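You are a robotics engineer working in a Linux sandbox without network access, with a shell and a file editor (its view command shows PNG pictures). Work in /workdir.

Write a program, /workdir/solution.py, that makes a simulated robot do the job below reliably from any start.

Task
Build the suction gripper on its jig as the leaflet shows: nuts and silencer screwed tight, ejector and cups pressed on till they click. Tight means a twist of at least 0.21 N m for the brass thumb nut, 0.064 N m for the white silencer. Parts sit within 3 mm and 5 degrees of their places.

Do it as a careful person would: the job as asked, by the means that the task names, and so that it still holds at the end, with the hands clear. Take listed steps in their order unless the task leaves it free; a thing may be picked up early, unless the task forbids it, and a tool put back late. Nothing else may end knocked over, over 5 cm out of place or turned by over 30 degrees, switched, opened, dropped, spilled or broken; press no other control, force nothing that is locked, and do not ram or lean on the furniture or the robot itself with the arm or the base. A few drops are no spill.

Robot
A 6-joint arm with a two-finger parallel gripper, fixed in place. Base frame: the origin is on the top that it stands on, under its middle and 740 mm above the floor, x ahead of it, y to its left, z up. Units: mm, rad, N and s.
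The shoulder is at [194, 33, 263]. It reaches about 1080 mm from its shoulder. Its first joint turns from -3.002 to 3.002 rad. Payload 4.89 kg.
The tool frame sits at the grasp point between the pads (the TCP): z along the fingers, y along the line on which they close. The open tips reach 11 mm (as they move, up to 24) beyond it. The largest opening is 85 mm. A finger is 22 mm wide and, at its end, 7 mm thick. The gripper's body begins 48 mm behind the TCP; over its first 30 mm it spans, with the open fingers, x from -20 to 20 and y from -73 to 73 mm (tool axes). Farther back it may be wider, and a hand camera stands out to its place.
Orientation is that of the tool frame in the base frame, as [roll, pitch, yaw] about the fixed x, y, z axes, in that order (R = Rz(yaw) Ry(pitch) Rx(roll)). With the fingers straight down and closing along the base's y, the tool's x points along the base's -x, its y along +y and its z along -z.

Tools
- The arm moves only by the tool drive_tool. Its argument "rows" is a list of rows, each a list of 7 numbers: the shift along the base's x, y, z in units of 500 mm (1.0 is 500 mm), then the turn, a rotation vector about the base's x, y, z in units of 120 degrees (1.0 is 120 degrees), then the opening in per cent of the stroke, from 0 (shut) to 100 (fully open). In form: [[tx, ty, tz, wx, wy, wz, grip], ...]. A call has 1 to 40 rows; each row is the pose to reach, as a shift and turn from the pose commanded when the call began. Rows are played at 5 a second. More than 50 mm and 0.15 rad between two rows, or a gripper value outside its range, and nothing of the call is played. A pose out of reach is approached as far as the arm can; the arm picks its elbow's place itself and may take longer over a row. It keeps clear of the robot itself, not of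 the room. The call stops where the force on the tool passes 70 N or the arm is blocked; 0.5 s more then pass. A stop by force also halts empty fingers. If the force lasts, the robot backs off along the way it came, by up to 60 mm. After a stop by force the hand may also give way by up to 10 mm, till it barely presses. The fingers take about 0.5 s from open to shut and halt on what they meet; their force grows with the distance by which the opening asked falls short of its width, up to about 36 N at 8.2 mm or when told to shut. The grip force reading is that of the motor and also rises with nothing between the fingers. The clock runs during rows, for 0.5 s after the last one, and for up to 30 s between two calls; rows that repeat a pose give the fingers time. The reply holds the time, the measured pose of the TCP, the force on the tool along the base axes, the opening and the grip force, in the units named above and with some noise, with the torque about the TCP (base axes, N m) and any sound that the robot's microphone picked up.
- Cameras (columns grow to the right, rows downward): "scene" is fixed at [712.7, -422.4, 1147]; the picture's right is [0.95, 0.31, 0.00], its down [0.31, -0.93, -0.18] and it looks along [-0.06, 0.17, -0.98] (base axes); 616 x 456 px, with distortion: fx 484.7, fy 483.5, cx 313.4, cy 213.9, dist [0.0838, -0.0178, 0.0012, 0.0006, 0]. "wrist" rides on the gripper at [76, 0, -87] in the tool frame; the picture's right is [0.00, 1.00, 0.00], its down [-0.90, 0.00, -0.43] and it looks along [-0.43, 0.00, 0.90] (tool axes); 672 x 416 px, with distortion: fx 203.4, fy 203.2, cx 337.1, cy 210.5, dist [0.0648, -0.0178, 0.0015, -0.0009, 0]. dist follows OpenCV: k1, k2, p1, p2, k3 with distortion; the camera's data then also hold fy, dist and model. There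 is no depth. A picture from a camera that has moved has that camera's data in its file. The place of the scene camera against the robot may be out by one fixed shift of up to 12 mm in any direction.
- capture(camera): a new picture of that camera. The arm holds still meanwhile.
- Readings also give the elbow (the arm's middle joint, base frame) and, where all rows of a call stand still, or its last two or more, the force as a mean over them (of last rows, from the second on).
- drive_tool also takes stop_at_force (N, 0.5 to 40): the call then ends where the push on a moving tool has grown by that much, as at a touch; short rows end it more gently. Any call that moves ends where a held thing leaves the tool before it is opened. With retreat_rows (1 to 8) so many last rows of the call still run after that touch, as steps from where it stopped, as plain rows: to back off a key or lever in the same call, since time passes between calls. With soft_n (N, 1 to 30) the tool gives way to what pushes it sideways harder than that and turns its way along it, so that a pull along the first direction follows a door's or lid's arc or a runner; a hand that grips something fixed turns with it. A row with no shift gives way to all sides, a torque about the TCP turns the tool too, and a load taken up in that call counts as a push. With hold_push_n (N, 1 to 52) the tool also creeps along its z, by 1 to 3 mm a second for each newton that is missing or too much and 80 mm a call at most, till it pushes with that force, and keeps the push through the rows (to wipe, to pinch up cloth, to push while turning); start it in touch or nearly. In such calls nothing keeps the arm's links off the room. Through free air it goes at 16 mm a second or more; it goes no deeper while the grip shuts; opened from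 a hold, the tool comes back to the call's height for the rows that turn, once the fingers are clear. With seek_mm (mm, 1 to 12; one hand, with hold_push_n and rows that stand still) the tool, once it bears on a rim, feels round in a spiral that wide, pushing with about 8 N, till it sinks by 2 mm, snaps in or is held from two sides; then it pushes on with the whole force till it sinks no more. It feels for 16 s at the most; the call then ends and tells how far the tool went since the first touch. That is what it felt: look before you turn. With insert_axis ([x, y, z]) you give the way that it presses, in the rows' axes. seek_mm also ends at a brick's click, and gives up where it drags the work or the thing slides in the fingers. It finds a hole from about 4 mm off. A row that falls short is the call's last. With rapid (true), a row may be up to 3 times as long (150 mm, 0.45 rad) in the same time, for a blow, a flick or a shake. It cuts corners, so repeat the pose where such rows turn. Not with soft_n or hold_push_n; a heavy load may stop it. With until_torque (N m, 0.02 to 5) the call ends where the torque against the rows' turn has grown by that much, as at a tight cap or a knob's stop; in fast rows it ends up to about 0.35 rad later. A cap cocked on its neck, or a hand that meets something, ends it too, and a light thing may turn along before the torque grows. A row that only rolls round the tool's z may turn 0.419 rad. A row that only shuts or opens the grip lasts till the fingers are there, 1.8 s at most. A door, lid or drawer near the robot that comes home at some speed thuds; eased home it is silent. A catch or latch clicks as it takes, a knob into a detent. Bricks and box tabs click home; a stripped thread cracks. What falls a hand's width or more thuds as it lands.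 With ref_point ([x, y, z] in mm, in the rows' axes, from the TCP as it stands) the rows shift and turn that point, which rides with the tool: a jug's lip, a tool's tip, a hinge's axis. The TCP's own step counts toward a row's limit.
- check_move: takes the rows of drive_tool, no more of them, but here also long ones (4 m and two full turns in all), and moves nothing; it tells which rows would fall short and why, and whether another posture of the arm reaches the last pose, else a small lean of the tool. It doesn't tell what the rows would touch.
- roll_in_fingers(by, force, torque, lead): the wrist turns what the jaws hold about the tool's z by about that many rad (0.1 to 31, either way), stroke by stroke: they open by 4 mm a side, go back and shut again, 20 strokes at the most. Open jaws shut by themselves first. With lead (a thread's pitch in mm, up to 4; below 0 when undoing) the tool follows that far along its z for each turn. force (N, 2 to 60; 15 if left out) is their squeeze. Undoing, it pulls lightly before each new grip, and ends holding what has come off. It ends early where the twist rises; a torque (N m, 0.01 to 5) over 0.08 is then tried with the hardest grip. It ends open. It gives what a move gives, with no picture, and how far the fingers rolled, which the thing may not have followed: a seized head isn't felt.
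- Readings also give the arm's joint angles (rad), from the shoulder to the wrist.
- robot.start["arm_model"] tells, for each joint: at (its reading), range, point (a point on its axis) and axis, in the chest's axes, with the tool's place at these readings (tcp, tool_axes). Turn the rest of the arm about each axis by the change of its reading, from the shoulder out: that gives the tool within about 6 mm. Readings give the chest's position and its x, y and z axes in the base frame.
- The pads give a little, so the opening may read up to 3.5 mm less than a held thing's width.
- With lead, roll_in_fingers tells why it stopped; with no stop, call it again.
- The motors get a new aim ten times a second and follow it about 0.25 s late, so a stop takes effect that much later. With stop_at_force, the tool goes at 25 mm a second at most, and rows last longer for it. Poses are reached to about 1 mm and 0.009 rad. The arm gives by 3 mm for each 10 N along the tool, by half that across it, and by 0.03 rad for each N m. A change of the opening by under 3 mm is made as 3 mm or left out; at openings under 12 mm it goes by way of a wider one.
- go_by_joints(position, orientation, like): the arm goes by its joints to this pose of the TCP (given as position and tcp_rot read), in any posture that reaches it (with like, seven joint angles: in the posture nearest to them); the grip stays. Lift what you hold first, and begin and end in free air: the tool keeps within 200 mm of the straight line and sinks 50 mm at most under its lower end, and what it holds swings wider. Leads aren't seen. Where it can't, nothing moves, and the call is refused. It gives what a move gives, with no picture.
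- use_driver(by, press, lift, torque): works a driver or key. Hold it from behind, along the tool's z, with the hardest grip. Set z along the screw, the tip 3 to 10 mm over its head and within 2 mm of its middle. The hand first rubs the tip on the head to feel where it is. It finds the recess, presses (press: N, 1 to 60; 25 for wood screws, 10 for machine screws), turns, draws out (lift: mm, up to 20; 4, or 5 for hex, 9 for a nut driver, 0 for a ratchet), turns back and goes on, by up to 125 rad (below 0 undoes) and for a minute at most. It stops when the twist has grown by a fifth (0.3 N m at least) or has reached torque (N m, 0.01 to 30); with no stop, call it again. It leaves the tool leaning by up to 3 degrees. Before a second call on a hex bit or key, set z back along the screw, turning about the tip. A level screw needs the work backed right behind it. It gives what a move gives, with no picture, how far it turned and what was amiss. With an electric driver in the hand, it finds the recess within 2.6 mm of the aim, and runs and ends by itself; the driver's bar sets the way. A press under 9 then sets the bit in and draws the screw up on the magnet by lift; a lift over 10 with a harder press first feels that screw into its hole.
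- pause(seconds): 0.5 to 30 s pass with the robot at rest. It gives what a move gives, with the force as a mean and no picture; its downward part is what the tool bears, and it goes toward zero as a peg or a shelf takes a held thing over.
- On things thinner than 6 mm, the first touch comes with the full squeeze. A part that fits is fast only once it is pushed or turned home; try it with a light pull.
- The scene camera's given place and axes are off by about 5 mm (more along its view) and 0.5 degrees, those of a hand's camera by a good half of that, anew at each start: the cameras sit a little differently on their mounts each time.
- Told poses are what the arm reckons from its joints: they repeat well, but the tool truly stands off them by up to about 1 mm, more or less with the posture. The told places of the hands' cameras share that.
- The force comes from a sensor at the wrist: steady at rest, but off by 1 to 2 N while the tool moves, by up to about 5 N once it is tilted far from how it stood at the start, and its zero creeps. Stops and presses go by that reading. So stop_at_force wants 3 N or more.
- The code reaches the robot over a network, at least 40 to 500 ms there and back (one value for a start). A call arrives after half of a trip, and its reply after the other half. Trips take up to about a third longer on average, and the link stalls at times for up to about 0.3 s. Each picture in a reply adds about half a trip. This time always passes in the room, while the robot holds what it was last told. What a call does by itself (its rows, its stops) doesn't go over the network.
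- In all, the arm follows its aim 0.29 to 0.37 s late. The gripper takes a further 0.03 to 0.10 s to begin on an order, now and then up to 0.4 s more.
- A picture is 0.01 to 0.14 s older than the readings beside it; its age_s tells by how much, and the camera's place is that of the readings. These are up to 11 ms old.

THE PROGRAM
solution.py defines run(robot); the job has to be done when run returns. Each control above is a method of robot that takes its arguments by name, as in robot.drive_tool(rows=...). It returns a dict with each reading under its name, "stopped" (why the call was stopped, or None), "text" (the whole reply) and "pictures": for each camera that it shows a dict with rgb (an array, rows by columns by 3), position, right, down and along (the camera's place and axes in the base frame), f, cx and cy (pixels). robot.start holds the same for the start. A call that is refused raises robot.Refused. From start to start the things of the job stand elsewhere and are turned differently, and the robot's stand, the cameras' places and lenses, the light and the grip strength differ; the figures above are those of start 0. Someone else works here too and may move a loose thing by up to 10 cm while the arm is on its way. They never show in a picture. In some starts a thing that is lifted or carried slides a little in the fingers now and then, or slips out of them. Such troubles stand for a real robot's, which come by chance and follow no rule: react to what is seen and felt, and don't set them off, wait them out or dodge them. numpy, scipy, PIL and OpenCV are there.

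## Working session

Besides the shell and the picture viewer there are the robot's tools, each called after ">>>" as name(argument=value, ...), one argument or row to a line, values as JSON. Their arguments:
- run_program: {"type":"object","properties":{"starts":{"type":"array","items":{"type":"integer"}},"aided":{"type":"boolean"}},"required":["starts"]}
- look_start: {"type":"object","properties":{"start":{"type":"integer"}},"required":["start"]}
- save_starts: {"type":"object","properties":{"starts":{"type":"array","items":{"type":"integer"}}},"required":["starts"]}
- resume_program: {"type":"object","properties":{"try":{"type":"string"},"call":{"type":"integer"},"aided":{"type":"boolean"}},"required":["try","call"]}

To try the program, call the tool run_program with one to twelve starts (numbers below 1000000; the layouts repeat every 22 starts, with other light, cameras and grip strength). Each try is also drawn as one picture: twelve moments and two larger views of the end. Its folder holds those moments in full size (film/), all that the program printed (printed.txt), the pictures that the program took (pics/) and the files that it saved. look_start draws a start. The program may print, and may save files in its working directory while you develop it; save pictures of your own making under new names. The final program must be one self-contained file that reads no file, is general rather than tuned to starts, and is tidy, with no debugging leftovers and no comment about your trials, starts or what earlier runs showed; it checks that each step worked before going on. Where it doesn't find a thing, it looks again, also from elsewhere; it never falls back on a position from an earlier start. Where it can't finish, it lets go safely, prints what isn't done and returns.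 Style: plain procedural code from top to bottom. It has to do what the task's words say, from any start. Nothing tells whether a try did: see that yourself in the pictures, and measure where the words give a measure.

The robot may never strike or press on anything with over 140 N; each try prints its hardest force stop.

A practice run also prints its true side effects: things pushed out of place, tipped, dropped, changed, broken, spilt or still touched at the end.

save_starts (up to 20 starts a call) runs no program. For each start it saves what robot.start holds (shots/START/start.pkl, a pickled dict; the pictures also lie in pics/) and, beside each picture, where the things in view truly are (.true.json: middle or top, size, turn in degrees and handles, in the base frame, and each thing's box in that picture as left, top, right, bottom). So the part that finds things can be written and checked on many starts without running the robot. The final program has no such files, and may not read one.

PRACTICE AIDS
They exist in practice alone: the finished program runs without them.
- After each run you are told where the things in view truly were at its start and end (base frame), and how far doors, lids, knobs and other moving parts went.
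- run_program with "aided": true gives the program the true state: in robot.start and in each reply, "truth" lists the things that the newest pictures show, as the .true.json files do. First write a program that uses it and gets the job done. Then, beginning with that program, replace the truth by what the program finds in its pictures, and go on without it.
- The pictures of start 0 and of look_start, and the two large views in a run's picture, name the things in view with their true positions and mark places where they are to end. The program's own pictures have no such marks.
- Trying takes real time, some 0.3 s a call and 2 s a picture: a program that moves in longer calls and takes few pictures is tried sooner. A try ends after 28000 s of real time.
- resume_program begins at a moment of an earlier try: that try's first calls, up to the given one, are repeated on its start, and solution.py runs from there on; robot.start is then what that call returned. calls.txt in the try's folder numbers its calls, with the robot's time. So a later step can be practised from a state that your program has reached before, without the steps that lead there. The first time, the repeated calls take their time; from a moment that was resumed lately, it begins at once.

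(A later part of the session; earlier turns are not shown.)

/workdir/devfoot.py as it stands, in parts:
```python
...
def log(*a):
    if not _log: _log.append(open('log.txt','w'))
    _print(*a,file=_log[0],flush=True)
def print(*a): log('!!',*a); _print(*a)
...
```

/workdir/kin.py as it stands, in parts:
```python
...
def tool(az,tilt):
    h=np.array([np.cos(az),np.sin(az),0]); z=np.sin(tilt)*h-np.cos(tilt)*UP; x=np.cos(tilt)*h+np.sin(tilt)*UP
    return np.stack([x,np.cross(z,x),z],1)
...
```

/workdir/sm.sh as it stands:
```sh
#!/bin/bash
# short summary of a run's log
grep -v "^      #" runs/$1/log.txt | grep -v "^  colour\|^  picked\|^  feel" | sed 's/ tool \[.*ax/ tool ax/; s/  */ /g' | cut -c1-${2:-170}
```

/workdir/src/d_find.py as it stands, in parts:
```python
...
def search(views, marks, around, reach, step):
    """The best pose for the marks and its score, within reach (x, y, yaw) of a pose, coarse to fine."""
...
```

>>> run_program(
  starts=[132,133,134,135,136,137,138,139,140,141,144,146],
  aided=false,
)

```text
start 132: the program ran to its end; ended at 1815 s after 932 calls; force stops 0; side effects: none; picture: runs/041_start132/film.png
truly, at the start (base frame, mm): gripper spine middle [269.0, -267.0, 20.0], turned 6.0 degrees; black cup rail middle [411.0, -86.0, 23.0], turned 155.0 degrees; yellow buffer sleeve middle [903.0, -221.0, 19.0], turned 70.0 degrees; yellow buffer sleeve middle [1065.0, -18.0, 11.0], turned 21.0 degrees; black cup rail middle [311.0, -90.0, 23.0], turned 4.0 degrees; yellow buffer sleeve middle [789.0, -69.0, 19.0], turned -149.0 degrees; yellow buffer sleeve middle [874.0, -284.0, 11.0], turned 61.0 degrees; brass thumb nut middle [706.0, 6.0, 10.0], turned -165.0 degrees; blue suction cup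 middle [528.0, 35.0, 17.0], turned 173.0 degrees; blue suction cup middle [934.0, 45.0, 17.0], turned 80.0 degrees; brass thumb nut middle [814.0, 26.0, 8.0], turned 91.0 degrees; blue suction cup middle [830.0, -143.0, 25.0], turned 153.0 degrees; blue suction cup middle [688.0, -287.0, 17.0], turned 25.0 degrees; red vacuum ejector middle [197.0, -116.0, 13.0], turned 25.0 degrees; white silencer middle [857.0, -7.0, 11.0], turned 122.0 degrees; leaflet middle [623.0, 176.0, 133.0], turned 0.0 degrees
truly, at the end (base frame, mm): gripper spine middle [600.0, -110.0, 60.0], turned 180.0 degrees; black cup rail middle [695.0, -111.0, 79.0], turned 179.0 degrees; yellow buffer sleeve middle [505.0, -30.0, 81.0], turned 71.0 degrees; yellow buffer sleeve middle [694.0, -191.0, 81.0], turned 50.0 degrees; black cup rail middle [504.0, -110.0, 79.0], turned -1.0 degrees; yellow buffer sleeve middle [696.0, -32.0, 81.0], turned -143.0 degrees; yellow buffer sleeve middle [504.0, -190.0, 81.0], turned 65.0 degrees; brass thumb nut middle [505.0, -110.0, 78.0], turned -7.0 degrees; blue suction cup middle [696.0, -31.0, 109.0], turned 159.0 degrees; blue suction cup middle [694.0, -191.0, 109.0], turned 67.0 degrees; brass thumb nut middle [695.0, -111.0, 78.0], turned 45.0 degrees; blue suction cup middle [505.0, -30.0, 109.0], turned 154.0 degrees; blue suction cup middle [504.0, -190.0, 109.0], turned 20.0 degrees; red vacuum ejector middle [600.0, -110.0, 69.0], turned 180.0 degrees; white silencer middle [600.0, -110.0, 91.0], turned -99.0 degrees; leaflet middle [623.0, 176.0, 133.0], turned 0.0 degrees
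Trying again: the rail has left the fingers.
Trying again: the cup has slid in the fingers.
The gripper is built.

start 133: the program ran to its end; ended at 1832 s after 1078 calls; force stops 0; side effects: none; picture: runs/041_start133/film.png
truly, at the start (base frame, mm): gripper spine middle [258.0, -500.0, 20.0], turned -179.0 degrees; black cup rail middle [339.0, -270.0, 23.0], turned -43.0 degrees; yellow buffer sleeve middle [483.0, -402.0, 21.0], turned -8.0 degrees; yellow buffer sleeve middle [451.0, -203.0, 11.0], turned 21.0 degrees; black cup rail middle [198.0, -290.0, 23.0], turned -5.0 degrees; yellow buffer sleeve middle [993.0, -466.0, 11.0], turned 135.0 degrees; yellow buffer sleeve middle [685.0, -234.0, 11.0], turned 65.0 degrees; brass thumb nut middle [419.0, -401.0, 18.0], turned 118.0 degrees; blue suction cup middle [678.0, -299.0, 25.0], turned -34.0 degrees; blue suction cup middle [849.0, -225.0, 17.0], turned -77.0 degrees; brass thumb nut middle [784.0, -554.0, 8.0], turned -131.0 degrees; blue suction cup middle [989.0, -287.0, 17.0], turned 144.0 degrees; blue suction cup middle [780.0, -385.0, 25.0], turned -32.0 degrees; red vacuum ejector middle [479.0, -561.0, 13.0], turned 3.0 degrees; white silencer middle [768.0, -253.0, 11.0], turned -29.0 degrees; leaflet middle [472.0, -41.0, 133.0], turned -5.0 degrees
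truly, at the end (base frame, mm): gripper spine middle [500.0, -360.0, 60.0], turned 180.0 degrees; black cup rail middle [405.0, -359.0, 79.0], turned -1.0 degrees; yellow buffer sleeve middle [593.0, -440.0, 81.0], turned -22.0 degrees; yellow buffer sleeve middle [405.0, -280.0, 81.0], turned 6.0 degrees; black cup rail middle [594.0, -360.0, 79.0], turned 0.0 degrees; yellow buffer sleeve middle [595.0, -281.0, 81.0], turned 153.0 degrees; yellow buffer sleeve middle [404.0, -440.0, 81.0], turned 35.0 degrees; brass thumb nut middle [595.0, -361.0, 78.0], turned 95.0 degrees; blue suction cup middle [404.0, -439.0, 109.0], turned -64.0 degrees; blue suction cup middle [594.0, -440.0, 109.0], turned -87.0 degrees; brass thumb nut middle [405.0, -359.0, 78.0], turned -178.0 degrees; blue suction cup middle [406.0, -279.0, 109.0], turned 113.0 degrees; blue suction cup middle [595.0, -280.0, 109.0], turned -31.0 degrees; red vacuum ejector middle [500.0, -360.0, 69.0], turned 0.0 degrees; white silencer middle [500.0, -360.0, 91.0], turned -117.0 degrees; leaflet middle [473.0, -39.0, 133.0], turned -4.0 degrees
Trying again: the cup has slid in the fingers.
Trying again: something lies where the cup was to go.
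The gripper is built.

start 134: the program ran to its end; ended at 1747 s after 940 calls; force stops 0; side effects: none; picture: runs/041_start134/film.png
truly, at the start (base frame, mm): gripper spine middle [493.0, -191.0, 20.0], turned -163.0 degrees; black cup rail middle [463.0, -5.0, 23.0], turned 7.0 degrees; yellow buffer sleeve middle [684.0, 123.0, 11.0], turned -174.0 degrees; yellow buffer sleeve middle [883.0, -4.0, 19.0], turned 28.0 degrees; black cup rail middle [319.0, 70.0, 23.0], turned -3.0 degrees; yellow buffer sleeve middle [1017.0, -71.0, 19.0], turned 53.0 degrees; yellow buffer sleeve middle [821.0, -201.0, 11.0], turned 94.0 degrees; brass thumb nut middle [919.0, -167.0, 12.0], turned -17.0 degrees; blue suction cup middle [1086.0, -194.0, 17.0], turned 85.0 degrees; blue suction cup middle [799.0, -141.0, 17.0], turned -96.0 degrees; brass thumb nut middle [977.0, -200.0, 8.0], turned 39.0 degrees; blue suction cup middle [690.0, -195.0, 17.0], turned 74.0 degrees; blue suction cup middle [937.0, 109.0, 17.0], turned 98.0 degrees; red vacuum ejector middle [376.0, -30.0, 13.0], turned 96.0 degrees; white silencer middle [708.0, -76.0, 21.0], turned 96.0 degrees
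truly, at the end (base frame, mm): gripper spine middle [650.0, -10.0, 60.0], turned 0.0 degrees; black cup rail middle [745.0, -10.0, 79.0], turned 0.0 degrees; yellow buffer sleeve middle [745.0, 70.0, 81.0], turned -172.0 degrees; yellow buffer sleeve middle [556.0, 70.0, 81.0], turned 29.0 degrees; black cup rail middle [555.0, -10.0, 79.0], turned 0.0 degrees; yellow buffer sleeve middle [555.0, -90.0, 81.0], turned 23.0 degrees; yellow buffer sleeve middle [745.0, -90.0, 81.0], turned 94.0 degrees; brass thumb nut middle [555.0, -9.0, 78.0], turned -59.0 degrees; blue suction cup middle [745.0, 70.0, 109.0], turned 86.0 degrees; blue suction cup middle [556.0, 70.0, 109.0], turned -79.0 degrees; brass thumb nut middle [745.0, -10.0, 78.0], turned 19.0 degrees; blue suction cup middle [745.0, -90.0, 109.0], turned 91.0 degrees; blue suction cup middle [555.0, -90.0, 109.0], turned 67.0 degrees; red vacuum ejector middle [650.0, -10.0, 69.0], turned 180.0 degrees; white silencer middle [650.0, -10.0, 91.0], turned 68.0 degrees; leaflet middle [639.0, 298.0, 133.0], turned -3.0 degrees
Trying again: the cup has slid in the fingers.
The gripper is built.

start 135: the program ran to its end; ended at 2061 s after 1087 calls; force stops 0; side effects: none; picture: runs/041_start135/film.png
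truly, at the start (base frame, mm): gripper spine middle [236.0, -405.0, 20.0], turned 8.0 degrees; black cup rail middle [304.0, -247.0, 23.0], turned -3.0 degrees; yellow buffer sleeve middle [892.0, -468.0, 11.0], turned 45.0 degrees; yellow buffer sleeve middle [504.0, -219.0, 21.0], turned 125.0 degrees; black cup rail middle [246.0, -212.0, 23.0], turned 2.0 degrees; yellow buffer sleeve middle [546.0, -296.0, 21.0], turned -116.0 degrees; yellow buffer sleeve middle [819.0, -404.0, 19.0], turned -20.0 degrees; brass thumb nut middle [680.0, -135.0, 8.0], turned 175.0 degrees; blue suction cup middle [791.0, -274.0, 25.0], turned -100.0 degrees; blue suction cup middle [820.0, -469.0, 17.0], turned 25.0 degrees; brass thumb nut middle [653.0, -453.0, 8.0], turned -96.0 degrees; blue suction cup middle [768.0, -161.0, 17.0], turned -99.0 degrees; blue suction cup middle [1019.0, -287.0, 17.0], turned -98.0 degrees; red vacuum ejector middle [171.0, -258.0, 13.0], turned 100.0 degrees; white silencer middle [937.0, -110.0, 11.0], turned -71.0 degrees; leaflet middle [485.0, 8.0, 133.0], turned 1.0 degrees
truly, at the end (base frame, mm): gripper spine middle [500.0, -260.0, 60.0], turned 0.0 degrees; black cup rail middle [595.0, -259.0, 79.0], turned 0.0 degrees; yellow buffer sleeve middle [406.0, -340.0, 81.0], turned 31.0 degrees; yellow buffer sleeve middle [405.0, -181.0, 81.0], turned 51.0 degrees; black cup rail middle [405.0, -260.0, 79.0], turned 0.0 degrees; yellow buffer sleeve middle [596.0, -339.0, 81.0], turned -99.0 degrees; yellow buffer sleeve middle [595.0, -180.0, 81.0], turned -20.0 degrees; brass thumb nut middle [595.0, -259.0, 78.0], turned 127.0 degrees; blue suction cup middle [595.0, -179.0, 109.0], turned -98.0 degrees; blue suction cup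 middle [405.0, -180.0, 109.0], turned 26.0 degrees; brass thumb nut middle [405.0, -261.0, 78.0], turned -128.0 degrees; blue suction cup middle [595.0, -339.0, 109.0], turned -116.0 degrees; blue suction cup middle [406.0, -340.0, 109.0], turned 158.0 degrees; red vacuum ejector middle [500.0, -260.0, 69.0], turned -180.0 degrees; white silencer middle [500.0, -260.0, 91.0], turned -112.0 degrees; leaflet middle [486.0, 11.0, 133.0], turned 1.0 degrees
Trying again: the silencer is not where it was.
The gripper is built.

start 136: the program ran to its end; ended at 2304 s after 1157 calls; force stops 0; side effects: none; picture: runs/041_start136/film.png
truly, at the start (base frame, mm): gripper spine middle [278.0, -471.0, 20.0], turned 7.0 degrees; black cup rail middle [364.0, -248.0, 23.0], turned 154.0 degrees; yellow buffer sleeve middle [517.0, -221.0, 21.0], turned 92.0 degrees; yellow buffer sleeve middle [674.0, -273.0, 21.0], turned 142.0 degrees; black cup rail middle [275.0, -295.0, 23.0], turned 0.0 degrees; yellow buffer sleeve middle [884.0, -527.0, 11.0], turned -148.0 degrees; yellow buffer sleeve middle [800.0, -450.0, 19.0], turned 14.0 degrees; brass thumb nut middle [820.0, -397.0, 16.0], turned 11.0 degrees; blue suction cup middle [603.0, -386.0, 27.0], turned -88.0 degrees; blue suction cup middle [852.0, -160.0, 17.0], turned -10.0 degrees; brass thumb nut middle [525.0, -366.0, 18.0], turned -39.0 degrees; blue suction cup middle [953.0, -320.0, 25.0], turned 162.0 degrees; blue suction cup middle [941.0, -139.0, 17.0], turned 170.0 degrees; red vacuum ejector middle [210.0, -330.0, 13.0], turned 120.0 degrees; white silencer middle [747.0, -394.0, 19.0], turned 17.0 degrees; leaflet middle [458.0, 5.0, 133.0], turned 7.0 degrees
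truly, at the end (base frame, mm): gripper spine middle [550.0, -310.0, 60.0], turned 0.0 degrees; black cup rail middle [644.0, -310.0, 79.0], turned 180.0 degrees; yellow buffer sleeve middle [455.0, -390.0, 81.0], turned 76.0 degrees; yellow buffer sleeve middle [644.0, -230.0, 81.0], turned 143.0 degrees; black cup rail middle [455.0, -310.0, 79.0], turned 0.0 degrees; yellow buffer sleeve middle [455.0, -230.0, 81.0], turned 14.0 degrees; brass thumb nut middle [645.0, -310.0, 78.0], turned -19.0 degrees; blue suction cup middle [644.0, -230.0, 109.0], turned -72.0 degrees; blue suction cup middle [454.0, -390.0, 109.0], turned -54.0 degrees; brass thumb nut middle [455.0, -310.0, 78.0], turned -57.0 degrees; blue suction cup middle [644.0, -390.0, 109.0], turned 148.0 degrees; blue suction cup middle [455.0, -230.0, 109.0], turned 143.0 degrees; red vacuum ejector middle [550.0, -310.0, 69.0], turned 179.0 degrees; white silencer middle [550.0, -310.0, 91.0], turned 53.0 degrees; leaflet middle [458.0, 7.0, 133.0], turned 7.0 degrees
Trying again: something lies where the spine was to go.
The gripper is built.

start 137: the program ran to its end; ended at 1713 s after 864 calls; force stops 0; side effects: none; picture: runs/041_start137/film.png
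truly, at the start (base frame, mm): gripper spine middle [232.0, -224.0, 20.0], turned -16.0 degrees; black cup rail middle [355.0, -18.0, 23.0], turned 16.0 degrees; yellow buffer sleeve middle [562.0, -228.0, 11.0], turned -88.0 degrees; yellow buffer sleeve middle [664.0, 79.0, 11.0], turned 20.0 degrees; black cup rail middle [273.0, -26.0, 23.0], turned 1.0 degrees; yellow buffer sleeve middle [639.0, -202.0, 11.0], turned -88.0 degrees; yellow buffer sleeve middle [688.0, 33.0, 11.0], turned -118.0 degrees; brass thumb nut middle [498.0, -223.0, 8.0], turned 177.0 degrees; blue suction cup middle [832.0, 130.0, 17.0], turned -170.0 degrees; blue suction cup middle [725.0, -269.0, 17.0], turned -35.0 degrees; brass thumb nut middle [757.0, -200.0, 16.0], turned -118.0 degrees; blue suction cup middle [1045.0, -79.0, 17.0], turned 166.0 degrees; blue suction cup middle [727.0, 90.0, 17.0], turned 70.0 degrees; red vacuum ejector middle [173.0, -51.0, 13.0], turned -97.0 degrees; white silencer middle [851.0, -249.0, 11.0], turned 109.0 degrees
truly, at the end (base frame, mm): gripper spine middle [550.0, -60.0, 60.0], turned 0.0 degrees; black cup rail middle [644.0, -61.0, 79.0], turned 0.0 degrees; yellow buffer sleeve middle [453.0, -140.0, 81.0], turned -90.0 degrees; yellow buffer sleeve middle [644.0, -141.0, 81.0], turned 6.0 degrees; black cup rail middle [455.0, -60.0, 79.0], turned -1.0 degrees; yellow buffer sleeve middle [456.0, 20.0, 81.0], turned -75.0 degrees; yellow buffer sleeve middle [644.0, 19.0, 81.0], turned -129.0 degrees; brass thumb nut middle [645.0, -61.0, 78.0], turned 173.0 degrees; blue suction cup middle [456.0, 20.0, 109.0], turned 175.0 degrees; blue suction cup middle [645.0, 19.0, 109.0], turned -19.0 degrees; brass thumb nut middle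 [455.0, -59.0, 78.0], turned -154.0 degrees; blue suction cup middle [644.0, -141.0, 109.0], turned -165.0 degrees; blue suction cup middle [453.0, -140.0, 109.0], turned 22.0 degrees; red vacuum ejector middle [550.0, -60.0, 69.0], turned 0.0 degrees; white silencer middle [550.0, -60.0, 91.0], turned -89.0 degrees; leaflet middle [535.0, 255.0, 133.0], turned -7.0 degrees
The gripper is built.

start 138: the program ran to its end; ended at 1660 s after 1147 calls; force stops 0; side effects: none; picture: runs/041_start138/film.png
truly, at the start (base frame, mm): gripper spine middle [440.0, -247.0, 20.0], turned 48.0 degrees; black cup rail middle [328.0, 0.0, 23.0], turned 38.0 degrees; yellow buffer sleeve middle [896.0, 441.0, 11.0], turned -69.0 degrees; yellow buffer sleeve middle [934.0, 270.0, 19.0], turned 85.0 degrees; black cup rail middle [239.0, -61.0, 23.0], turned -163.0 degrees; yellow buffer sleeve middle [596.0, 457.0, 11.0], turned 111.0 degrees; yellow buffer sleeve middle [744.0, 436.0, 11.0], turned -67.0 degrees; brass thumb nut middle [752.0, 332.0, 16.0], turned -45.0 degrees; blue suction cup middle [648.0, 201.0, 17.0], turned -58.0 degrees; blue suction cup middle [704.0, 44.0, 17.0], turned 55.0 degrees; brass thumb nut middle [566.0, 181.0, 18.0], turned -172.0 degrees; blue suction cup middle [825.0, 282.0, 25.0], turned -20.0 degrees; blue suction cup middle [790.0, 197.0, 25.0], turned 112.0 degrees; red vacuum ejector middle [439.0, -111.0, 13.0], turned -17.0 degrees; white silencer middle [908.0, 166.0, 11.0], turned -125.0 degrees; leaflet middle [333.0, 333.0, 133.0], turned 42.0 degrees
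truly, at the end (base frame, mm): gripper spine middle [537.0, 99.0, 60.0], turned 45.0 degrees; black cup rail middle [469.0, 32.0, 79.0], turned 45.0 degrees; yellow buffer sleeve middle [661.0, 109.0, 81.0], turned -98.0 degrees; yellow buffer sleeve middle [525.0, -24.0, 81.0], turned 36.0 degrees; black cup rail middle [604.0, 166.0, 79.0], turned -135.0 degrees; yellow buffer sleeve middle [549.0, 222.0, 81.0], turned 116.0 degrees; yellow buffer sleeve middle [413.0, 89.0, 81.0], turned -96.0 degrees; brass thumb nut middle [470.0, 32.0, 78.0], turned -105.0 degrees; blue suction cup middle [548.0, 222.0, 109.0], turned -41.0 degrees; blue suction cup middle [525.0, -25.0, 109.0], turned 41.0 degrees; brass thumb nut middle [605.0, 166.0, 78.0], turned 141.0 degrees; blue suction cup middle [413.0, 89.0, 109.0], turned -39.0 degrees; blue suction cup middle [661.0, 109.0, 109.0], turned 113.0 degrees; red vacuum ejector middle [537.0, 99.0, 69.0], turned 45.0 degrees; white silencer middle [537.0, 99.0, 91.0], turned -119.0 degrees; leaflet middle [333.0, 333.0, 133.0], turned 42.0 degrees
Trying again: the rail has left the fingers.
Trying again: the cup has slid in the fingers.
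The gripper is built.

start 139: the program ran to its end; ended at 1715 s after 1001 calls; force stops 0; side effects: none; picture: runs/041_start139/film.png
truly, at the start (base frame, mm): gripper spine middle [366.0, -319.0, 20.0], turned -7.0 degrees; black cup rail middle [406.0, -109.0, 23.0], turned -161.0 degrees; yellow buffer sleeve middle [814.0, -347.0, 11.0], turned -67.0 degrees; yellow buffer sleeve middle [878.0, -367.0, 11.0], turned 130.0 degrees; black cup rail middle [308.0, -128.0, 23.0], turned 8.0 degrees; yellow buffer sleeve middle [680.0, -354.0, 11.0], turned 92.0 degrees; yellow buffer sleeve middle [752.0, -254.0, 10.0], turned 105.0 degrees; brass thumb nut middle [626.0, -311.0, 8.0], turned 137.0 degrees; blue suction cup middle [764.0, -207.0, 24.0], turned 61.0 degrees; blue suction cup middle [823.0, -19.0, 17.0], turned -47.0 degrees; brass thumb nut middle [886.0, -155.0, 16.0], turned 145.0 degrees; blue suction cup middle [654.0, -116.0, 27.0], turned -113.0 degrees; blue suction cup middle [1008.0, -255.0, 25.0], turned 56.0 degrees; red vacuum ejector middle [204.0, -85.0, 13.0], turned 25.0 degrees; white silencer middle [1079.0, 4.0, 11.0], turned 58.0 degrees; leaflet middle [578.0, 152.0, 133.0], turned 5.0 degrees
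truly, at the end (base frame, mm): gripper spine middle [600.0, -160.0, 60.0], turned 0.0 degrees; black cup rail middle [695.0, -159.0, 79.0], turned -180.0 degrees; yellow buffer sleeve middle [694.0, -79.0, 81.0], turned -51.0 degrees; yellow buffer sleeve middle [505.0, -241.0, 81.0], turned 101.0 degrees; black cup rail middle [505.0, -160.0, 79.0], turned 0.0 degrees; yellow buffer sleeve middle [695.0, -239.0, 81.0], turned 107.0 degrees; yellow buffer sleeve middle [505.0, -81.0, 81.0], turned -113.0 degrees; brass thumb nut middle [505.0, -160.0, 78.0], turned 103.0 degrees; blue suction cup middle [695.0, -239.0, 109.0], turned 67.0 degrees; blue suction cup middle [505.0, -80.0, 109.0], turned -62.0 degrees; brass thumb nut middle [695.0, -160.0, 78.0], turned 106.0 degrees; blue suction cup middle [694.0, -79.0, 109.0], turned -99.0 degrees; blue suction cup middle [505.0, -240.0, 109.0], turned 101.0 degrees; red vacuum ejector middle [600.0, -160.0, 69.0], turned -180.0 degrees; white silencer middle [600.0, -160.0, 91.0], turned 24.0 degrees; leaflet middle [576.0, 158.0, 133.0], turned 4.0 degrees
Trying again: the ejector is not where it was.
The gripper is built.

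start 140: the program ran to its end; ended at 1755 s after 1002 calls; force stops 0; side effects: none; picture: runs/041_start140/film.png
truly, at the start (base frame, mm): gripper spine middle [221.0, -404.0, 20.0], turned 2.0 degrees; black cup rail middle [265.0, -179.0, 23.0], turned -25.0 degrees; yellow buffer sleeve middle [678.0, -440.0, 19.0], turned 5.0 degrees; yellow buffer sleeve middle [805.0, -442.0, 19.0], turned 39.0 degrees; black cup rail middle [481.0, -424.0, 23.0], turned -112.0 degrees; yellow buffer sleeve middle [822.0, -314.0, 19.0], turned -100.0 degrees; yellow buffer sleeve middle [873.0, -339.0, 19.0], turned 20.0 degrees; brass thumb nut middle [940.0, -178.0, 8.0], turned -179.0 degrees; blue suction cup middle [850.0, -126.0, 17.0], turned 141.0 degrees; blue suction cup middle [740.0, -138.0, 17.0], turned -47.0 degrees; brass thumb nut middle [760.0, -297.0, 16.0], turned 165.0 degrees; blue suction cup middle [627.0, -132.0, 17.0], turned 156.0 degrees; blue suction cup middle [926.0, -360.0, 25.0], turned -14.0 degrees; red vacuum ejector middle [221.0, -334.0, 13.0], turned 160.0 degrees; white silencer middle [1007.0, -224.0, 11.0], turned 62.0 degrees; leaflet middle [487.0, 58.0, 133.0], turned -2.0 degrees
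truly, at the end (base frame, mm): gripper spine middle [500.0, -260.0, 60.0], turned 0.0 degrees; black cup rail middle [595.0, -261.0, 79.0], turned -1.0 degrees; yellow buffer sleeve middle [594.0, -340.0, 81.0], turned 5.0 degrees; yellow buffer sleeve middle [596.0, -181.0, 81.0], turned 53.0 degrees; black cup rail middle [405.0, -259.0, 79.0], turned 179.0 degrees; yellow buffer sleeve middle [405.0, -338.0, 81.0], turned -130.0 degrees; yellow buffer sleeve middle [406.0, -179.0, 81.0], turned 3.0 degrees; brass thumb nut middle [405.0, -259.0, 78.0], turned 84.0 degrees; blue suction cup middle [407.0, -179.0, 109.0], turned 110.0 degrees; blue suction cup middle [594.0, -341.0, 109.0], turned -64.0 degrees; brass thumb nut middle [595.0, -261.0, 78.0], turned 135.0 degrees; blue suction cup middle [596.0, -181.0, 109.0], turned 45.0 degrees; blue suction cup middle [404.0, -339.0, 109.0], turned -27.0 degrees; red vacuum ejector middle [500.0, -260.0, 69.0], turned 180.0 degrees; white silencer middle [500.0, -260.0, 91.0], turned -152.0 degrees; leaflet middle [486.0, 60.0, 133.0], turned -2.0 degrees
Trying again: the fingers did not close on the cup.
Trying again: there is no room to move the silencer.
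The gripper is built.

start 141: the program ran to its end; ended at 1764 s after 1155 calls; force stops 0; side effects: none; picture: runs/041_start141/film.png
truly, at the start (base frame, mm): gripper spine middle [179.0, -518.0, 20.0], turned -6.0 degrees; black cup rail middle [314.0, -293.0, 23.0], turned -19.0 degrees; yellow buffer sleeve middle [564.0, -508.0, 11.0], turned 56.0 degrees; yellow buffer sleeve middle [1039.0, -354.0, 11.0], turned 33.0 degrees; black cup rail middle [208.0, -323.0, 23.0], turned -2.0 degrees; yellow buffer sleeve middle [899.0, -549.0, 11.0], turned 121.0 degrees; yellow buffer sleeve middle [580.0, -410.0, 21.0], turned 166.0 degrees; brass thumb nut middle [646.0, -279.0, 8.0], turned 3.0 degrees; blue suction cup middle [651.0, -552.0, 17.0], turned -79.0 degrees; blue suction cup middle [758.0, -226.0, 17.0], turned 34.0 degrees; brass thumb nut middle [832.0, -347.0, 16.0], turned 172.0 degrees; blue suction cup middle [920.0, -400.0, 25.0], turned -53.0 degrees; blue suction cup middle [639.0, -464.0, 17.0], turned -54.0 degrees; red vacuum ejector middle [127.0, -446.0, 13.0], turned 14.0 degrees; white silencer middle [532.0, -405.0, 21.0], turned 126.0 degrees; leaflet middle [537.0, -47.0, 133.0], turned -8.0 degrees
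truly, at the end (base frame, mm): gripper spine middle [500.0, -360.0, 60.0], turned 0.0 degrees; black cup rail middle [404.0, -359.0, 79.0], turned 0.0 degrees; yellow buffer sleeve middle [405.0, -279.0, 81.0], turned 57.0 degrees; yellow buffer sleeve middle [594.0, -439.0, 81.0], turned 34.0 degrees; black cup rail middle [595.0, -360.0, 79.0], turned 0.0 degrees; yellow buffer sleeve middle [595.0, -280.0, 81.0], turned 166.0 degrees; yellow buffer sleeve middle [404.0, -440.0, 81.0], turned 164.0 degrees; brass thumb nut middle [595.0, -360.0, 78.0], turned -43.0 degrees; blue suction cup middle [404.0, -439.0, 109.0], turned -92.0 degrees; blue suction cup middle [405.0, -279.0, 109.0], turned 6.0 degrees; brass thumb nut middle [405.0, -360.0, 78.0], turned 87.0 degrees; blue suction cup middle [595.0, -280.0, 109.0], turned -157.0 degrees; blue suction cup middle [594.0, -440.0, 109.0], turned -39.0 degrees; red vacuum ejector middle [499.0, -360.0, 69.0], turned -1.0 degrees; white silencer middle [499.0, -360.0, 91.0], turned -3.0 degrees; leaflet middle [538.0, -44.0, 133.0], turned -8.0 degrees
Trying again: the sleeve is not where it was.
Trying again: the nut does not go in.
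The gripper is built.

start 144: the program ran to its end; ended at 1738 s after 1003 calls; force stops 0; side effects: none; picture: runs/041_start144/film.png
truly, at the start (base frame, mm): gripper spine middle [208.0, -485.0, 20.0], turned -10.0 degrees; black cup rail middle [271.0, -317.0, 23.0], turned 0.0 degrees; yellow buffer sleeve middle [877.0, -344.0, 19.0], turned -43.0 degrees; yellow buffer sleeve middle [639.0, -515.0, 11.0], turned -54.0 degrees; black cup rail middle [201.0, -241.0, 23.0], turned 0.0 degrees; yellow buffer sleeve middle [843.0, -173.0, 11.0], turned 47.0 degrees; yellow buffer sleeve middle [493.0, -459.0, 11.0], turned 175.0 degrees; brass thumb nut middle [404.0, -251.0, 18.0], turned -123.0 degrees; blue suction cup middle [644.0, -407.0, 25.0], turned 93.0 degrees; blue suction cup middle [858.0, -415.0, 25.0], turned -110.0 degrees; brass thumb nut middle [390.0, -465.0, 8.0], turned -55.0 degrees; blue suction cup middle [581.0, -453.0, 17.0], turned -98.0 degrees; blue suction cup middle [649.0, -210.0, 17.0], turned -85.0 degrees; red vacuum ejector middle [38.0, -238.0, 13.0], turned -38.0 degrees; white silencer middle [501.0, -518.0, 11.0], turned -32.0 degrees; leaflet middle [463.0, -44.0, 133.0], turned -7.0 degrees
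truly, at the end (base frame, mm): gripper spine middle [450.0, -310.0, 60.0], turned 0.0 degrees; black cup rail middle [545.0, -311.0, 79.0], turned 180.0 degrees; yellow buffer sleeve middle [356.0, -230.0, 81.0], turned -73.0 degrees; black cup rail middle [355.0, -309.0, 79.0], turned -1.0 degrees; yellow buffer sleeve middle [355.0, -389.0, 81.0], turned 3.0 degrees; yellow buffer sleeve middle [545.0, -231.0, 81.0], turned -170.0 degrees; brass thumb nut middle [355.0, -309.0, 78.0], turned -174.0 degrees; blue suction cup middle [544.0, -391.0, 109.0], turned 93.0 degrees; blue suction cup middle [356.0, -229.0, 109.0], turned -143.0 degrees; brass thumb nut middle [545.0, -311.0, 78.0], turned -57.0 degrees; blue suction cup middle [545.0, -231.0, 109.0], turned -96.0 degrees; blue suction cup middle [355.0, -389.0, 109.0], turned -116.0 degrees; red vacuum ejector middle [450.0, -310.0, 69.0], turned 0.0 degrees; white silencer middle [450.0, -310.0, 91.0], turned 18.0 degrees; leaflet middle [465.0, -43.0, 133.0], turned -6.0 degrees; parts board middle [760.0, -342.0, 10.0], turned 1.0 degrees
Trying again: the fingers did not close on the nut.
The gripper is built.

start 146: the program ran to its end; ended at 2026 s after 1145 calls; force stops 0; side effects: none; picture: runs/041_start146/film.png
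truly, at the start (base frame, mm): gripper spine middle [238.0, -536.0, 20.0], turned 1.0 degrees; black cup rail middle [306.0, -295.0, 23.0], turned -15.0 degrees; yellow buffer sleeve middle [805.0, -355.0, 19.0], turned 43.0 degrees; yellow buffer sleeve middle [892.0, -405.0, 19.0], turned -150.0 degrees; black cup rail middle [207.0, -347.0, 23.0], turned -2.0 degrees; yellow buffer sleeve middle [649.0, -344.0, 10.0], turned 88.0 degrees; yellow buffer sleeve middle [754.0, -211.0, 11.0], turned -150.0 degrees; brass thumb nut middle [743.0, -518.0, 12.0], turned -18.0 degrees; blue suction cup middle [852.0, -484.0, 25.0], turned -72.0 degrees; blue suction cup middle [484.0, -311.0, 27.0], turned -17.0 degrees; brass thumb nut middle [828.0, -555.0, 8.0], turned 113.0 degrees; blue suction cup middle [555.0, -543.0, 17.0], turned -177.0 degrees; blue suction cup middle [637.0, -422.0, 17.0], turned -132.0 degrees; red vacuum ejector middle [134.0, -299.0, 13.0], turned -13.0 degrees; white silencer middle [859.0, -272.0, 11.0], turned -54.0 degrees
truly, at the end (base frame, mm): gripper spine middle [500.0, -360.0, 60.0], turned 0.0 degrees; black cup rail middle [405.0, -359.0, 79.0], turned 0.0 degrees; yellow buffer sleeve middle [405.0, -280.0, 81.0], turned 13.0 degrees; yellow buffer sleeve middle [404.0, -440.0, 81.0], turned 164.0 degrees; black cup rail middle [595.0, -361.0, 79.0], turned 0.0 degrees; yellow buffer sleeve middle [595.0, -441.0, 81.0], turned 51.0 degrees; yellow buffer sleeve middle [594.0, -281.0, 81.0], turned -161.0 degrees; brass thumb nut middle [595.0, -361.0, 78.0], turned -64.0 degrees; blue suction cup middle [404.0, -439.0, 109.0], turned -120.0 degrees; blue suction cup middle [594.0, -281.0, 109.0], turned -16.0 degrees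; brass thumb nut middle [405.0, -359.0, 78.0], turned 82.0 degrees; blue suction cup middle [595.0, -441.0, 109.0], turned -175.0 degrees; blue suction cup middle [405.0, -279.0, 109.0], turned -147.0 degrees; red vacuum ejector middle [500.0, -360.0, 69.0], turned 0.0 degrees; white silencer middle [500.0, -360.0, 91.0], turned -139.0 degrees; leaflet middle [574.0, -51.0, 133.0], turned 3.0 degrees
Trying again: the cup has slid in the fingers.
The gripper is built.
```

```bash
cd /workdir; for s in 132 133 134 138 146; do echo "-- $s"; grep -B13 -m1 "cup has slid" runs/041_start$s/log.txt | grep -v "capture\|colour" | cut -c1-150 | tail -9; done; wc -l fz_a.txt; grep FAIL fz_a.txt | cut -c1-150
```

```text
-- 132
      #759 drive 1  t1538.3 p[528.1, 34.2, 56.6] F[0.0, 1.2, -0.2] w52.4/0.1
      #760 drive 4 [6] t1540.1 p[528.7, 34.3, 37.0] F[0.4, 0.9, -0.7] w52.4/0.1
      #761 drive 3  t1541.8 p[528.2, 34.1, 38.7] F[-0.9, 1.8, 4.3] w25.9/39.7
  picked w25.9 in_hand [ 0.5 -0.  38.8] y111.3 ax[-0.01  0.   -1.  ]
      #762 drive 3  t1543.4 p[528.0, 34.0, 86.9] F[-0.1, 1.0, -0.9] w25.9/40.3
      #764 drive 7  t1546.3 p[697.0, -32.0, 169.3] F[-0.8, 1.9, -1.1] w36.0/40.1
      #765 drive 1  t1547.4 p[697.1, -31.9, 169.5] F[-0.6, 1.7, -1.2] w38.4/40.0
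  in_hand moved [-0.  -0.1 -1.6] [-0. -0.  0.] 
!! Trying again: the cup has slid in the fingers.
-- 133
      #925 drive 1  t1633.7 p[849.0, -225.6, 56.2] F[-0.2, -0.2, 0.8] w52.6/0.1
      #926 drive 4 [6] t1635.4 p[848.6, -226.1, 36.1] F[0.6, 0.1, 1.2] w52.6/0.1
      #927 drive 3  t1637.0 p[849.0, -225.9, 37.6] F[-0.4, 0.2, 3.9] w26.6/33.5
  picked w26.6 in_hand [-0.6 -0.  37.9] y-104.0 ax[ 0.  0. -1.]
      #928 drive 3  t1638.5 p[848.9, -225.6, 86.1] F[0.3, -0.1, 0.7] w26.6/33.2
      #930 drive 11  t1642.1 p[594.4, -440.7, 168.5] F[0.3, -0.1, 0.6] w37.4/34.2
      #931 drive 1  t1643.1 p[594.6, -440.6, 168.4] F[0.1, -0.3, 0.4] w39.2/34.2
  in_hand moved [-7.6 -0.   3.9] [ -0. -15.  -0.] 
!! Trying again: the cup has slid in the fingers.
-- 134
      #750 drive 1  t1488.0 p[741.1, -160.0, 56.4] F[1.3, -0.4, 1.1] w52.5/0.0
      #751 drive 4 [6] t1489.7 p[741.1, -160.0, 36.2] F[1.5, 0.2, 1.1] w52.5/0.1
      #752 drive 3  t1492.1 p[741.1, -160.0, 37.9] F[0.8, 0.0, 3.2] w26.2/35.4
  picked w26.2 in_hand [-0. -0. 38.] y76.4 ax[-0.  0. -1.]
      #753 drive 3  t1493.6 p[741.0, -160.3, 86.5] F[1.3, -0.6, 0.4] w25.9/34.4
      #756 drive 5  t1497.0 p[744.3, -90.5, 169.0] F[1.3, -0.1, 0.4] w38.8/39.0
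      #757 drive 1  t1498.1 p[744.3, -90.6, 169.0] F[1.4, -0.1, 0.4] w38.8/38.7
  in_hand moved [ 0.  -0.1 -1.8] [-0. -0. -0.] 
!! Trying again: the cup has slid in the fingers.
-- 138
      #1067 drive 1  t1571.0 p[647.9, 202.1, 56.7] F[-0.6, -0.3, 0.3] w52.4/0.0
      #1068 drive 4 [6] t1572.5 p[647.6, 201.7, 36.9] F[0.0, 0.7, 0.6] w52.4/0.0
      #1069 drive 3  t1574.8 p[647.7, 201.6, 38.2] F[-1.1, -0.2, 3.3] w26.4/34.1
  picked w26.4 in_hand [ 0.1 -0.  38.1] y-134.9 ax[-0.  0. -1.]
      #1070 drive 3  t1576.1 p[647.4, 201.7, 86.2] F[-0.5, 0.5, -0.1] w26.4/34.2
      #1072 drive 6  t1579.1 p[546.8, 222.5, 168.8] F[0.0, 0.8, -0.2] w38.8/36.0
      #1073 drive 1  t1580.0 p[546.8, 222.5, 168.8] F[0.0, 0.4, -0.2] w38.8/36.2
  in_hand moved [-0.   0.1 -0. ] [ 0. -0. -0.] 
!! Trying again: the cup has slid in the fingers.
-- 146
      #999 drive 1  t1830.8 p[556.0, -543.1, 56.1] F[0.1, 0.5, 0.6] w52.4/0.0
      #1000 drive 4 [6] t1832.5 p[556.0, -542.9, 36.0] F[0.2, 0.7, 0.0] w52.4/0.1
      #1001 drive 3  t1834.8 p[556.2, -543.3, 37.9] F[-0.1, 1.8, 5.0] w26.0/33.5
  picked w26.0 in_hand [ 0.3  0.  38.1] y-165.4 ax[-0. -0. -1.]
      #1002 drive 3  t1836.4 p[556.3, -543.2, 85.9] F[0.3, 0.1, -0.6] w26.0/33.9
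      #1004 drive 6  t1839.7 p[595.8, -440.6, 169.0] F[0.1, 0.2, -0.3] w38.4/36.2
      #1005 drive 1  t1840.8 p[595.8, -440.7, 169.0] F[0.0, 0.5, -0.3] w38.8/36.0
  in_hand moved [-0.1  0.  -0. ] [ 0.  0. -0.] 
!! Trying again: the cup has slid in the fingers.
171 fz_a.txt
FAIL 21 036_start126/ck_591.pkl nut [89 35 18] r553 T180 ['noroom', 'noroom'] 12s
FAIL 24 035_start116/ck_534.pkl nut [92 50 18] r544 T180 ['cupT0', 'noroom', 'noroom'] 26s
FAIL 45 035_start120/ck_893.pkl cup [114  35  30] r654 T90 ['noroom', 'noroom'] 309s
FAIL 78 035_start117/ck_745.pkl sleeve [91 45 21] r641 T0 ['noroom', 'noroom'] 79s
FAIL 88 035_start113/ck_843.pkl silencer [ 41 -32  27] r562 T180 ['noroom', 'noroom'] 41s
FAIL 103 035_start115/ck_562.pkl silencer [87 59 27] r578 T0 ['noroom', 'noroom'] 40s
FAIL 105 036_start123/ck_435.pkl nut [ 61 -54  18] r672 T180 ['noroom', 'noroom'] 10s
FAIL 127 035_start111/ck_583.pkl silencer [30 34 27] r572 T0 ['noroom', 'noroom'] 34s
FAIL 129 035_start116/ck_644.pkl silencer [29 33 27] r495 T180 ['noroom', 'noroom'] 42s
FAIL 149 035_start111/ck_512.pkl nut [77 58 18] r599 T180 ['noroom', 'noroom'] 12s
FAIL 160 036_start122/ck_280.pkl spine [-221 -192   22] r529 T90 ['nutT0', 'nutT0', 'railT0', 'railT0', 'railT0', 'railT0', 'railT0', 'railT0', 'railT
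FAIL 165 035_start117/ck_841.pkl sleeve [-40 -33  20] r535 T90 ['noroom', 'noroom'] 43s
FAIL 181 036_start127/ck_578.pkl sleeve [ 89 -32  21] r610 T0 ['noroom', 'noroom'] 28s
FAIL 184 035_start110/ck_345.pkl nut [-50  36  18] r495 T180 ['noroom', 'noroom'] 9s
```

```bash
cd /workdir && cat > t52.py <<'EOF'
import glob,re,numpy as np
for run in sorted(glob.glob('runs/0[234]*_*')):
    try: L=open(run+'/log.txt').read().split('\n')
    except: continue
    if any('SABOT' in l or '  plan' in l for l in L): sab=True
    else: sab=False
    cal=[l for l in L if 'calibrate True' in l]
    if not cal: continue
    m=re.search(r'\[\s*(\S+)\s+(\S+)\s+\S+\s*\] y(\S+)',cal[0]); J=complex(float(m[1]),float(m[2])); R=np.exp(-1j*np.radians(float(m[3])))
    for i,l in enumerate(L):
        m=re.match(r'!! Trying again: the (\w+) has left',l)
        if m and not any('SABOT' in x for x in L[i-6:i]):
            k=m[1]; d=[x for x in L[:i] if re.match(r'\s+#\d+ (drive|roll)',x)][-1]; p=np.array(eval(re.search(r'p(\[.*?\])',d)[1])); z=(complex(*p[:2])-J)*R
            pk=[x for x in L[:i] if x.startswith('  pick ')][-1]; a=re.search(r'\[\s*(\S+)\s+(\S+)',pk); za=(complex(float(a[1]),float(a[2]))-J)*R
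            sc=[x for x in L[i:] if x.startswith('  scan')][:1]; land=[]
            for a in re.finditer(k+r'\[\s*(\S+)\s+(\S+)\s+(\S+)\] (T\d+)',sc[0] if sc else ''):
                w=(complex(float(a[1]),float(a[2]))-J)*R; land.append((abs(w-z),f'({w.real:.0f},{w.imag:.0f},{a[3]}){a[4]}'))
            print(run[5:],k,f'from({za.real:.0f},{za.imag:.0f}) tool({z.real:.0f},{z.imag:.0f},{p[2]:.0f})',min(land)[1] if land else None, 'left' if 'left the tool' in d else '')
EOF
python3 t52.py
```

```text
025_start11 cup from(395,203) tool(395,202,86) (395,202,17)T0 left
026_start45 nut from(-81,-41) tool(-81,-41,88) (-193,-49,8)T180 
026_start45 nut from(-241,-1) tool(-241,-0,76) (-226,-6,8)T0 left
026_start51 cup from(159,-44) tool(176,-41,84) (138,-24,18)T54 
030_start68 rail from(-299,150) tool(95,-1,109) None left
030_start79 sleeve from(74,-44) tool(73,-43,89) (72,-44,21)T0 left
030_start79 spine from(-269,-157) tool(0,0,106) (-218,-169,19)T0 
030_start81 cup from(364,-186) tool(91,-210,68) (98,-208,16)T80 left
034_start104 spine from(-246,-186) tool(-245,-186,76) (-247,-180,19)T0 left
034_start104 rail from(-271,72) tool(-270,68,79) (-267,72,23)T0 left
034_start92 nut from(-241,-120) tool(-242,-120,79) (-241,-119,8)T0 left
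034_start92 nut from(-241,-119) tool(-148,-55,113) (-221,-109,8)T0 left
035_start112 sleeve from(367,-60) tool(363,-63,89) (309,-94,18)T90 left
035_start113 ejector from(-300,-30) tool(-194,-52,171) (-251,-53,13)T0 left
035_start114 silencer from(197,-85) tool(-201,262,49) (-202,214,10)T90 left
035_start114 rail from(-275,16) tool(95,0,141) None left
035_start116 sleeve from(401,-162) tool(404,-1,86) (385,91,11)T0 left
035_start117 cup from(164,-47) tool(-23,-180,82) (74,-144,16)T81 left
035_start120 ejector from(-365,-7) tool(-360,-9,79) (-375,-37,14)T90 left
036_start123 silencer from(118,-182) tool(118,-198,83) (142,-98,11)T90 left
036_start126 ejector from(-300,-0) tool(-300,0,81) (-307,33,15)T90 left
036_start126 ejector from(-271,13) tool(-271,13,82) (-274,48,13)T0 left
036_start128 rail from(-175,7) tool(388,119,101) (372,93,23)T0 left
041_start132 rail from(-289,22) tool(-248,-0,101) (-268,7,23)T0 left
041_start138 rail from(-329,-90) tool(-94,-1,103) (-95,0,79)T0 
```

```bash
cd /workdir && c(){ echo "-- $1"; grep -B$3 -A$4 -m1 "$2" runs/041_start$1/log.txt | grep -v "capture" | cut -c1-165; }; c 136 "something lies" 13 1; c 133 "something lies" 7 0; c 140 "did not close" 8 0;  c 144 "did not close" 8 0; c 141 "nut does not go" 6 0; ./sm.sh 041_start141 | grep -B5 -A9 "nut does not go"
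```

```text
-- 136
      #494 drive 1  t801.8 p[152.1, -400.9, 47.1] F[-0.7, 0.0, 0.5] w56.4/0.0
      #495 drive 4 [6] t803.7 p[152.0, -401.1, 27.7] F[0.8, -0.7, 0.5] w56.4/0.0
      #496 drive 3  t805.7 p[151.9, -400.9, 27.6] F[0.6, 0.0, 0.1] w44.0/32.9
  picked w44.0 in_hand [24.1  0.  39.2] y0.0 ax[ 0.39 -0.   -0.92]
      #497 drive 3  t807.4 p[151.3, -401.1, 77.8] F[0.8, -0.7, -4.6] w44.0/33.0
      #500 drive 17  t814.0 p[339.7, -137.4, 77.3] F[0.6, 0.3, -4.6] w44.0/32.9
      #501 drive 1  t815.3 p[339.4, -137.3, 77.4] F[0.6, 0.6, -4.2] w44.0/32.6
  in_hand moved [ 0.6 -0.2  0. ] [ 0.  -0.1 -0.1] 
      #503 drive 1  t817.8 p[340.4, -137.0, 58.5] F[0.2, 1.3, 1.5] w44.0/33.0
      #504 drive 1  t819.4 p[340.2, -136.8, 57.1] F[1.4, 1.1, 2.5] w44.0/33.0
      #505 drive 1  t820.7 p[340.8, -137.4, 56.5] F[-1.2, 1.7, 1.8] w44.0/32.8
      #506 drive 5 [5] t822.4 p[340.8, -137.1, 49.9] F[1.0, 1.7, -2.4] w44.0/32.9 stopped in row 4: FORCE
!! Trying again: something lies where the spine was to go.
      #507 drive 6  t824.7 p[340.4, -137.5, 99.7] F[-0.8, 0.4, -4.2] w44.0/33.2
-- 133
      #933 drive 5  t1645.4 p[594.4, -440.7, 218.7] F[0.0, 0.0, 0.7] w39.2/33.9
      #936 drive 10  t1649.4 p[468.7, -147.4, 91.9] F[0.1, -1.1, 1.1] w39.2/33.5
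      #937 drive 1  t1650.4 p[468.9, -147.5, 92.0] F[0.1, -1.0, 1.1] w39.2/32.9
  in_hand moved [-0.1  0.  -0. ] [ 0. -0.  0.] 
      #939 drive 1  t1651.9 p[469.3, -147.5, 72.0] F[0.7, -0.2, 1.7] w39.2/34.0
      #940 drive 5 [5] t1654.0 p[469.5, -147.7, 53.1] F[0.3, -0.2, 2.5] w39.2/34.1 stopped in row 5: FORCE
!! Trying again: something lies where the cup was to go.
-- 140
  colour cup 0.87 [ 626.9 -132.2   -0.3] y0.2 ax[-0. -0.  1.] 
      #112 drive 1  t130.3 p[626.2, -132.3, 56.6] F[0.2, -0.2, 0.7] w52.0/0.1
      #113 drive 1  t131.2 p[627.6, -132.0, 56.5] F[-0.2, 0.4, 0.6] w52.0/0.1
      #114 drive 1  t132.2 p[627.1, -132.7, 56.5] F[-0.2, 0.5, 0.6] w52.0/0.1
      #115 drive 1  t133.2 p[626.6, -131.5, 56.4] F[-0.1, 0.2, 0.1] w52.0/0.1
      #116 drive 4 [6] t134.8 p[627.0, -131.6, 36.5] F[-0.1, -0.2, 0.3] w52.0/0.1
      #117 drive 3  t136.6 p[627.0, -131.6, 36.4] F[-0.1, -0.3, 0.2] w0.0/24.0
!! Trying again: the fingers did not close on the cup.
-- 144
  pick nut[ 404 -251   18] T0 0.68=0.80*0.70  tool [ 403.7 -250.5   38. ] y105.0 ax[ 0.  0. -1.] open 42
      #231 drive 4  t313.5 p[404.4, -250.8, 88.1] F[-0.4, 0.4, -0.2] w41.6/0.1
      #232 drive 1  t314.5 p[404.5, -250.8, 88.1] F[-0.4, 0.5, -0.1] w41.6/0.0
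  colour nut 0.76 [ 403.7 -250.7    9.7] y-0.1 ax[-0. -0.  1.] 
      #234 drive 1  t315.9 p[404.0, -250.6, 57.5] F[-0.6, -0.4, -0.1] w41.6/0.0
      #235 drive 4 [6] t317.6 p[404.2, -250.8, 37.9] F[-0.7, 0.0, 0.2] w41.6/0.0
      #236 drive 3  t319.4 p[404.1, -250.7, 37.8] F[-0.7, 0.1, 0.1] w0.0/17.8
!! Trying again: the fingers did not close on the nut.
-- 141
      #673 drive 9 [3.5] t939.2 p[405.5, -359.6, 112.0] F[-0.8, 0.0, 0.0] w27.5/42.8 stopped in row 8: FORCE
      #674 drive 9 [3.5] t941.2 p[404.6, -360.3, 111.8] F[-0.6, 0.2, -0.5] w27.5/42.7 stopped in row 8: FORCE
      #675 drive 9 [3.5] t943.4 p[403.7, -360.5, 112.8] F[2.9, -0.7, -1.1] w27.5/42.9 stopped in row 8: FORCE
      #676 drive 9 [3.5] t945.4 p[404.0, -357.4, 113.2] F[-0.2, -0.4, 0.7] w27.5/42.4 stopped in row 7: FORCE
      #677 drive 9 [3.5] t947.3 p[406.3, -357.6, 113.4] F[-0.7, 0.1, 0.4] w27.5/42.5 stopped in row 7: FORCE
      #678 drive 9 [3.5] t949.3 p[406.5, -359.8, 113.3] F[-0.6, -0.1, 0.6] w27.5/43.0 stopped in row 7: FORCE
!! Trying again: the nut does not go in.
 screwed 7.3
== mount nut call 624 t863.9 real 1462
 scan: nut[ 832 -347 16] T0 0.81=0.90*0.76 
 pick nut[ 832 -347 16] T0 0.81=0.90*0.76 tool ax[ 0. 0. -1.] open 42
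 in_hand moved [-0.8 -0. -0. ] [ 0. 0. -0.] 
!! Trying again: the nut does not go in.
 in_hand moved [ 0.2 -0. 0. ] [-0. 0. 0.] 
 let go nut [ 260.4 -390.3 0.5] y-60.0 ax[0. 0. 1.] tool ax [-0. -0.01 -1. ]
 scan: 
 left_at nut None None
 scan: nut[ 260 -390 8] T0 0.79=0.87*0.77 
 pick nut[ 260 -390 8] T0 0.79=0.87*0.77 tool ax[-0. 0. -1.] open 42
 in_hand moved [ 0.5 -0.1 0. ] [-0. 0. -0.] 
 in after 3 calls at [ 0.1 -0. 7.7]
 screwed 7.4
```

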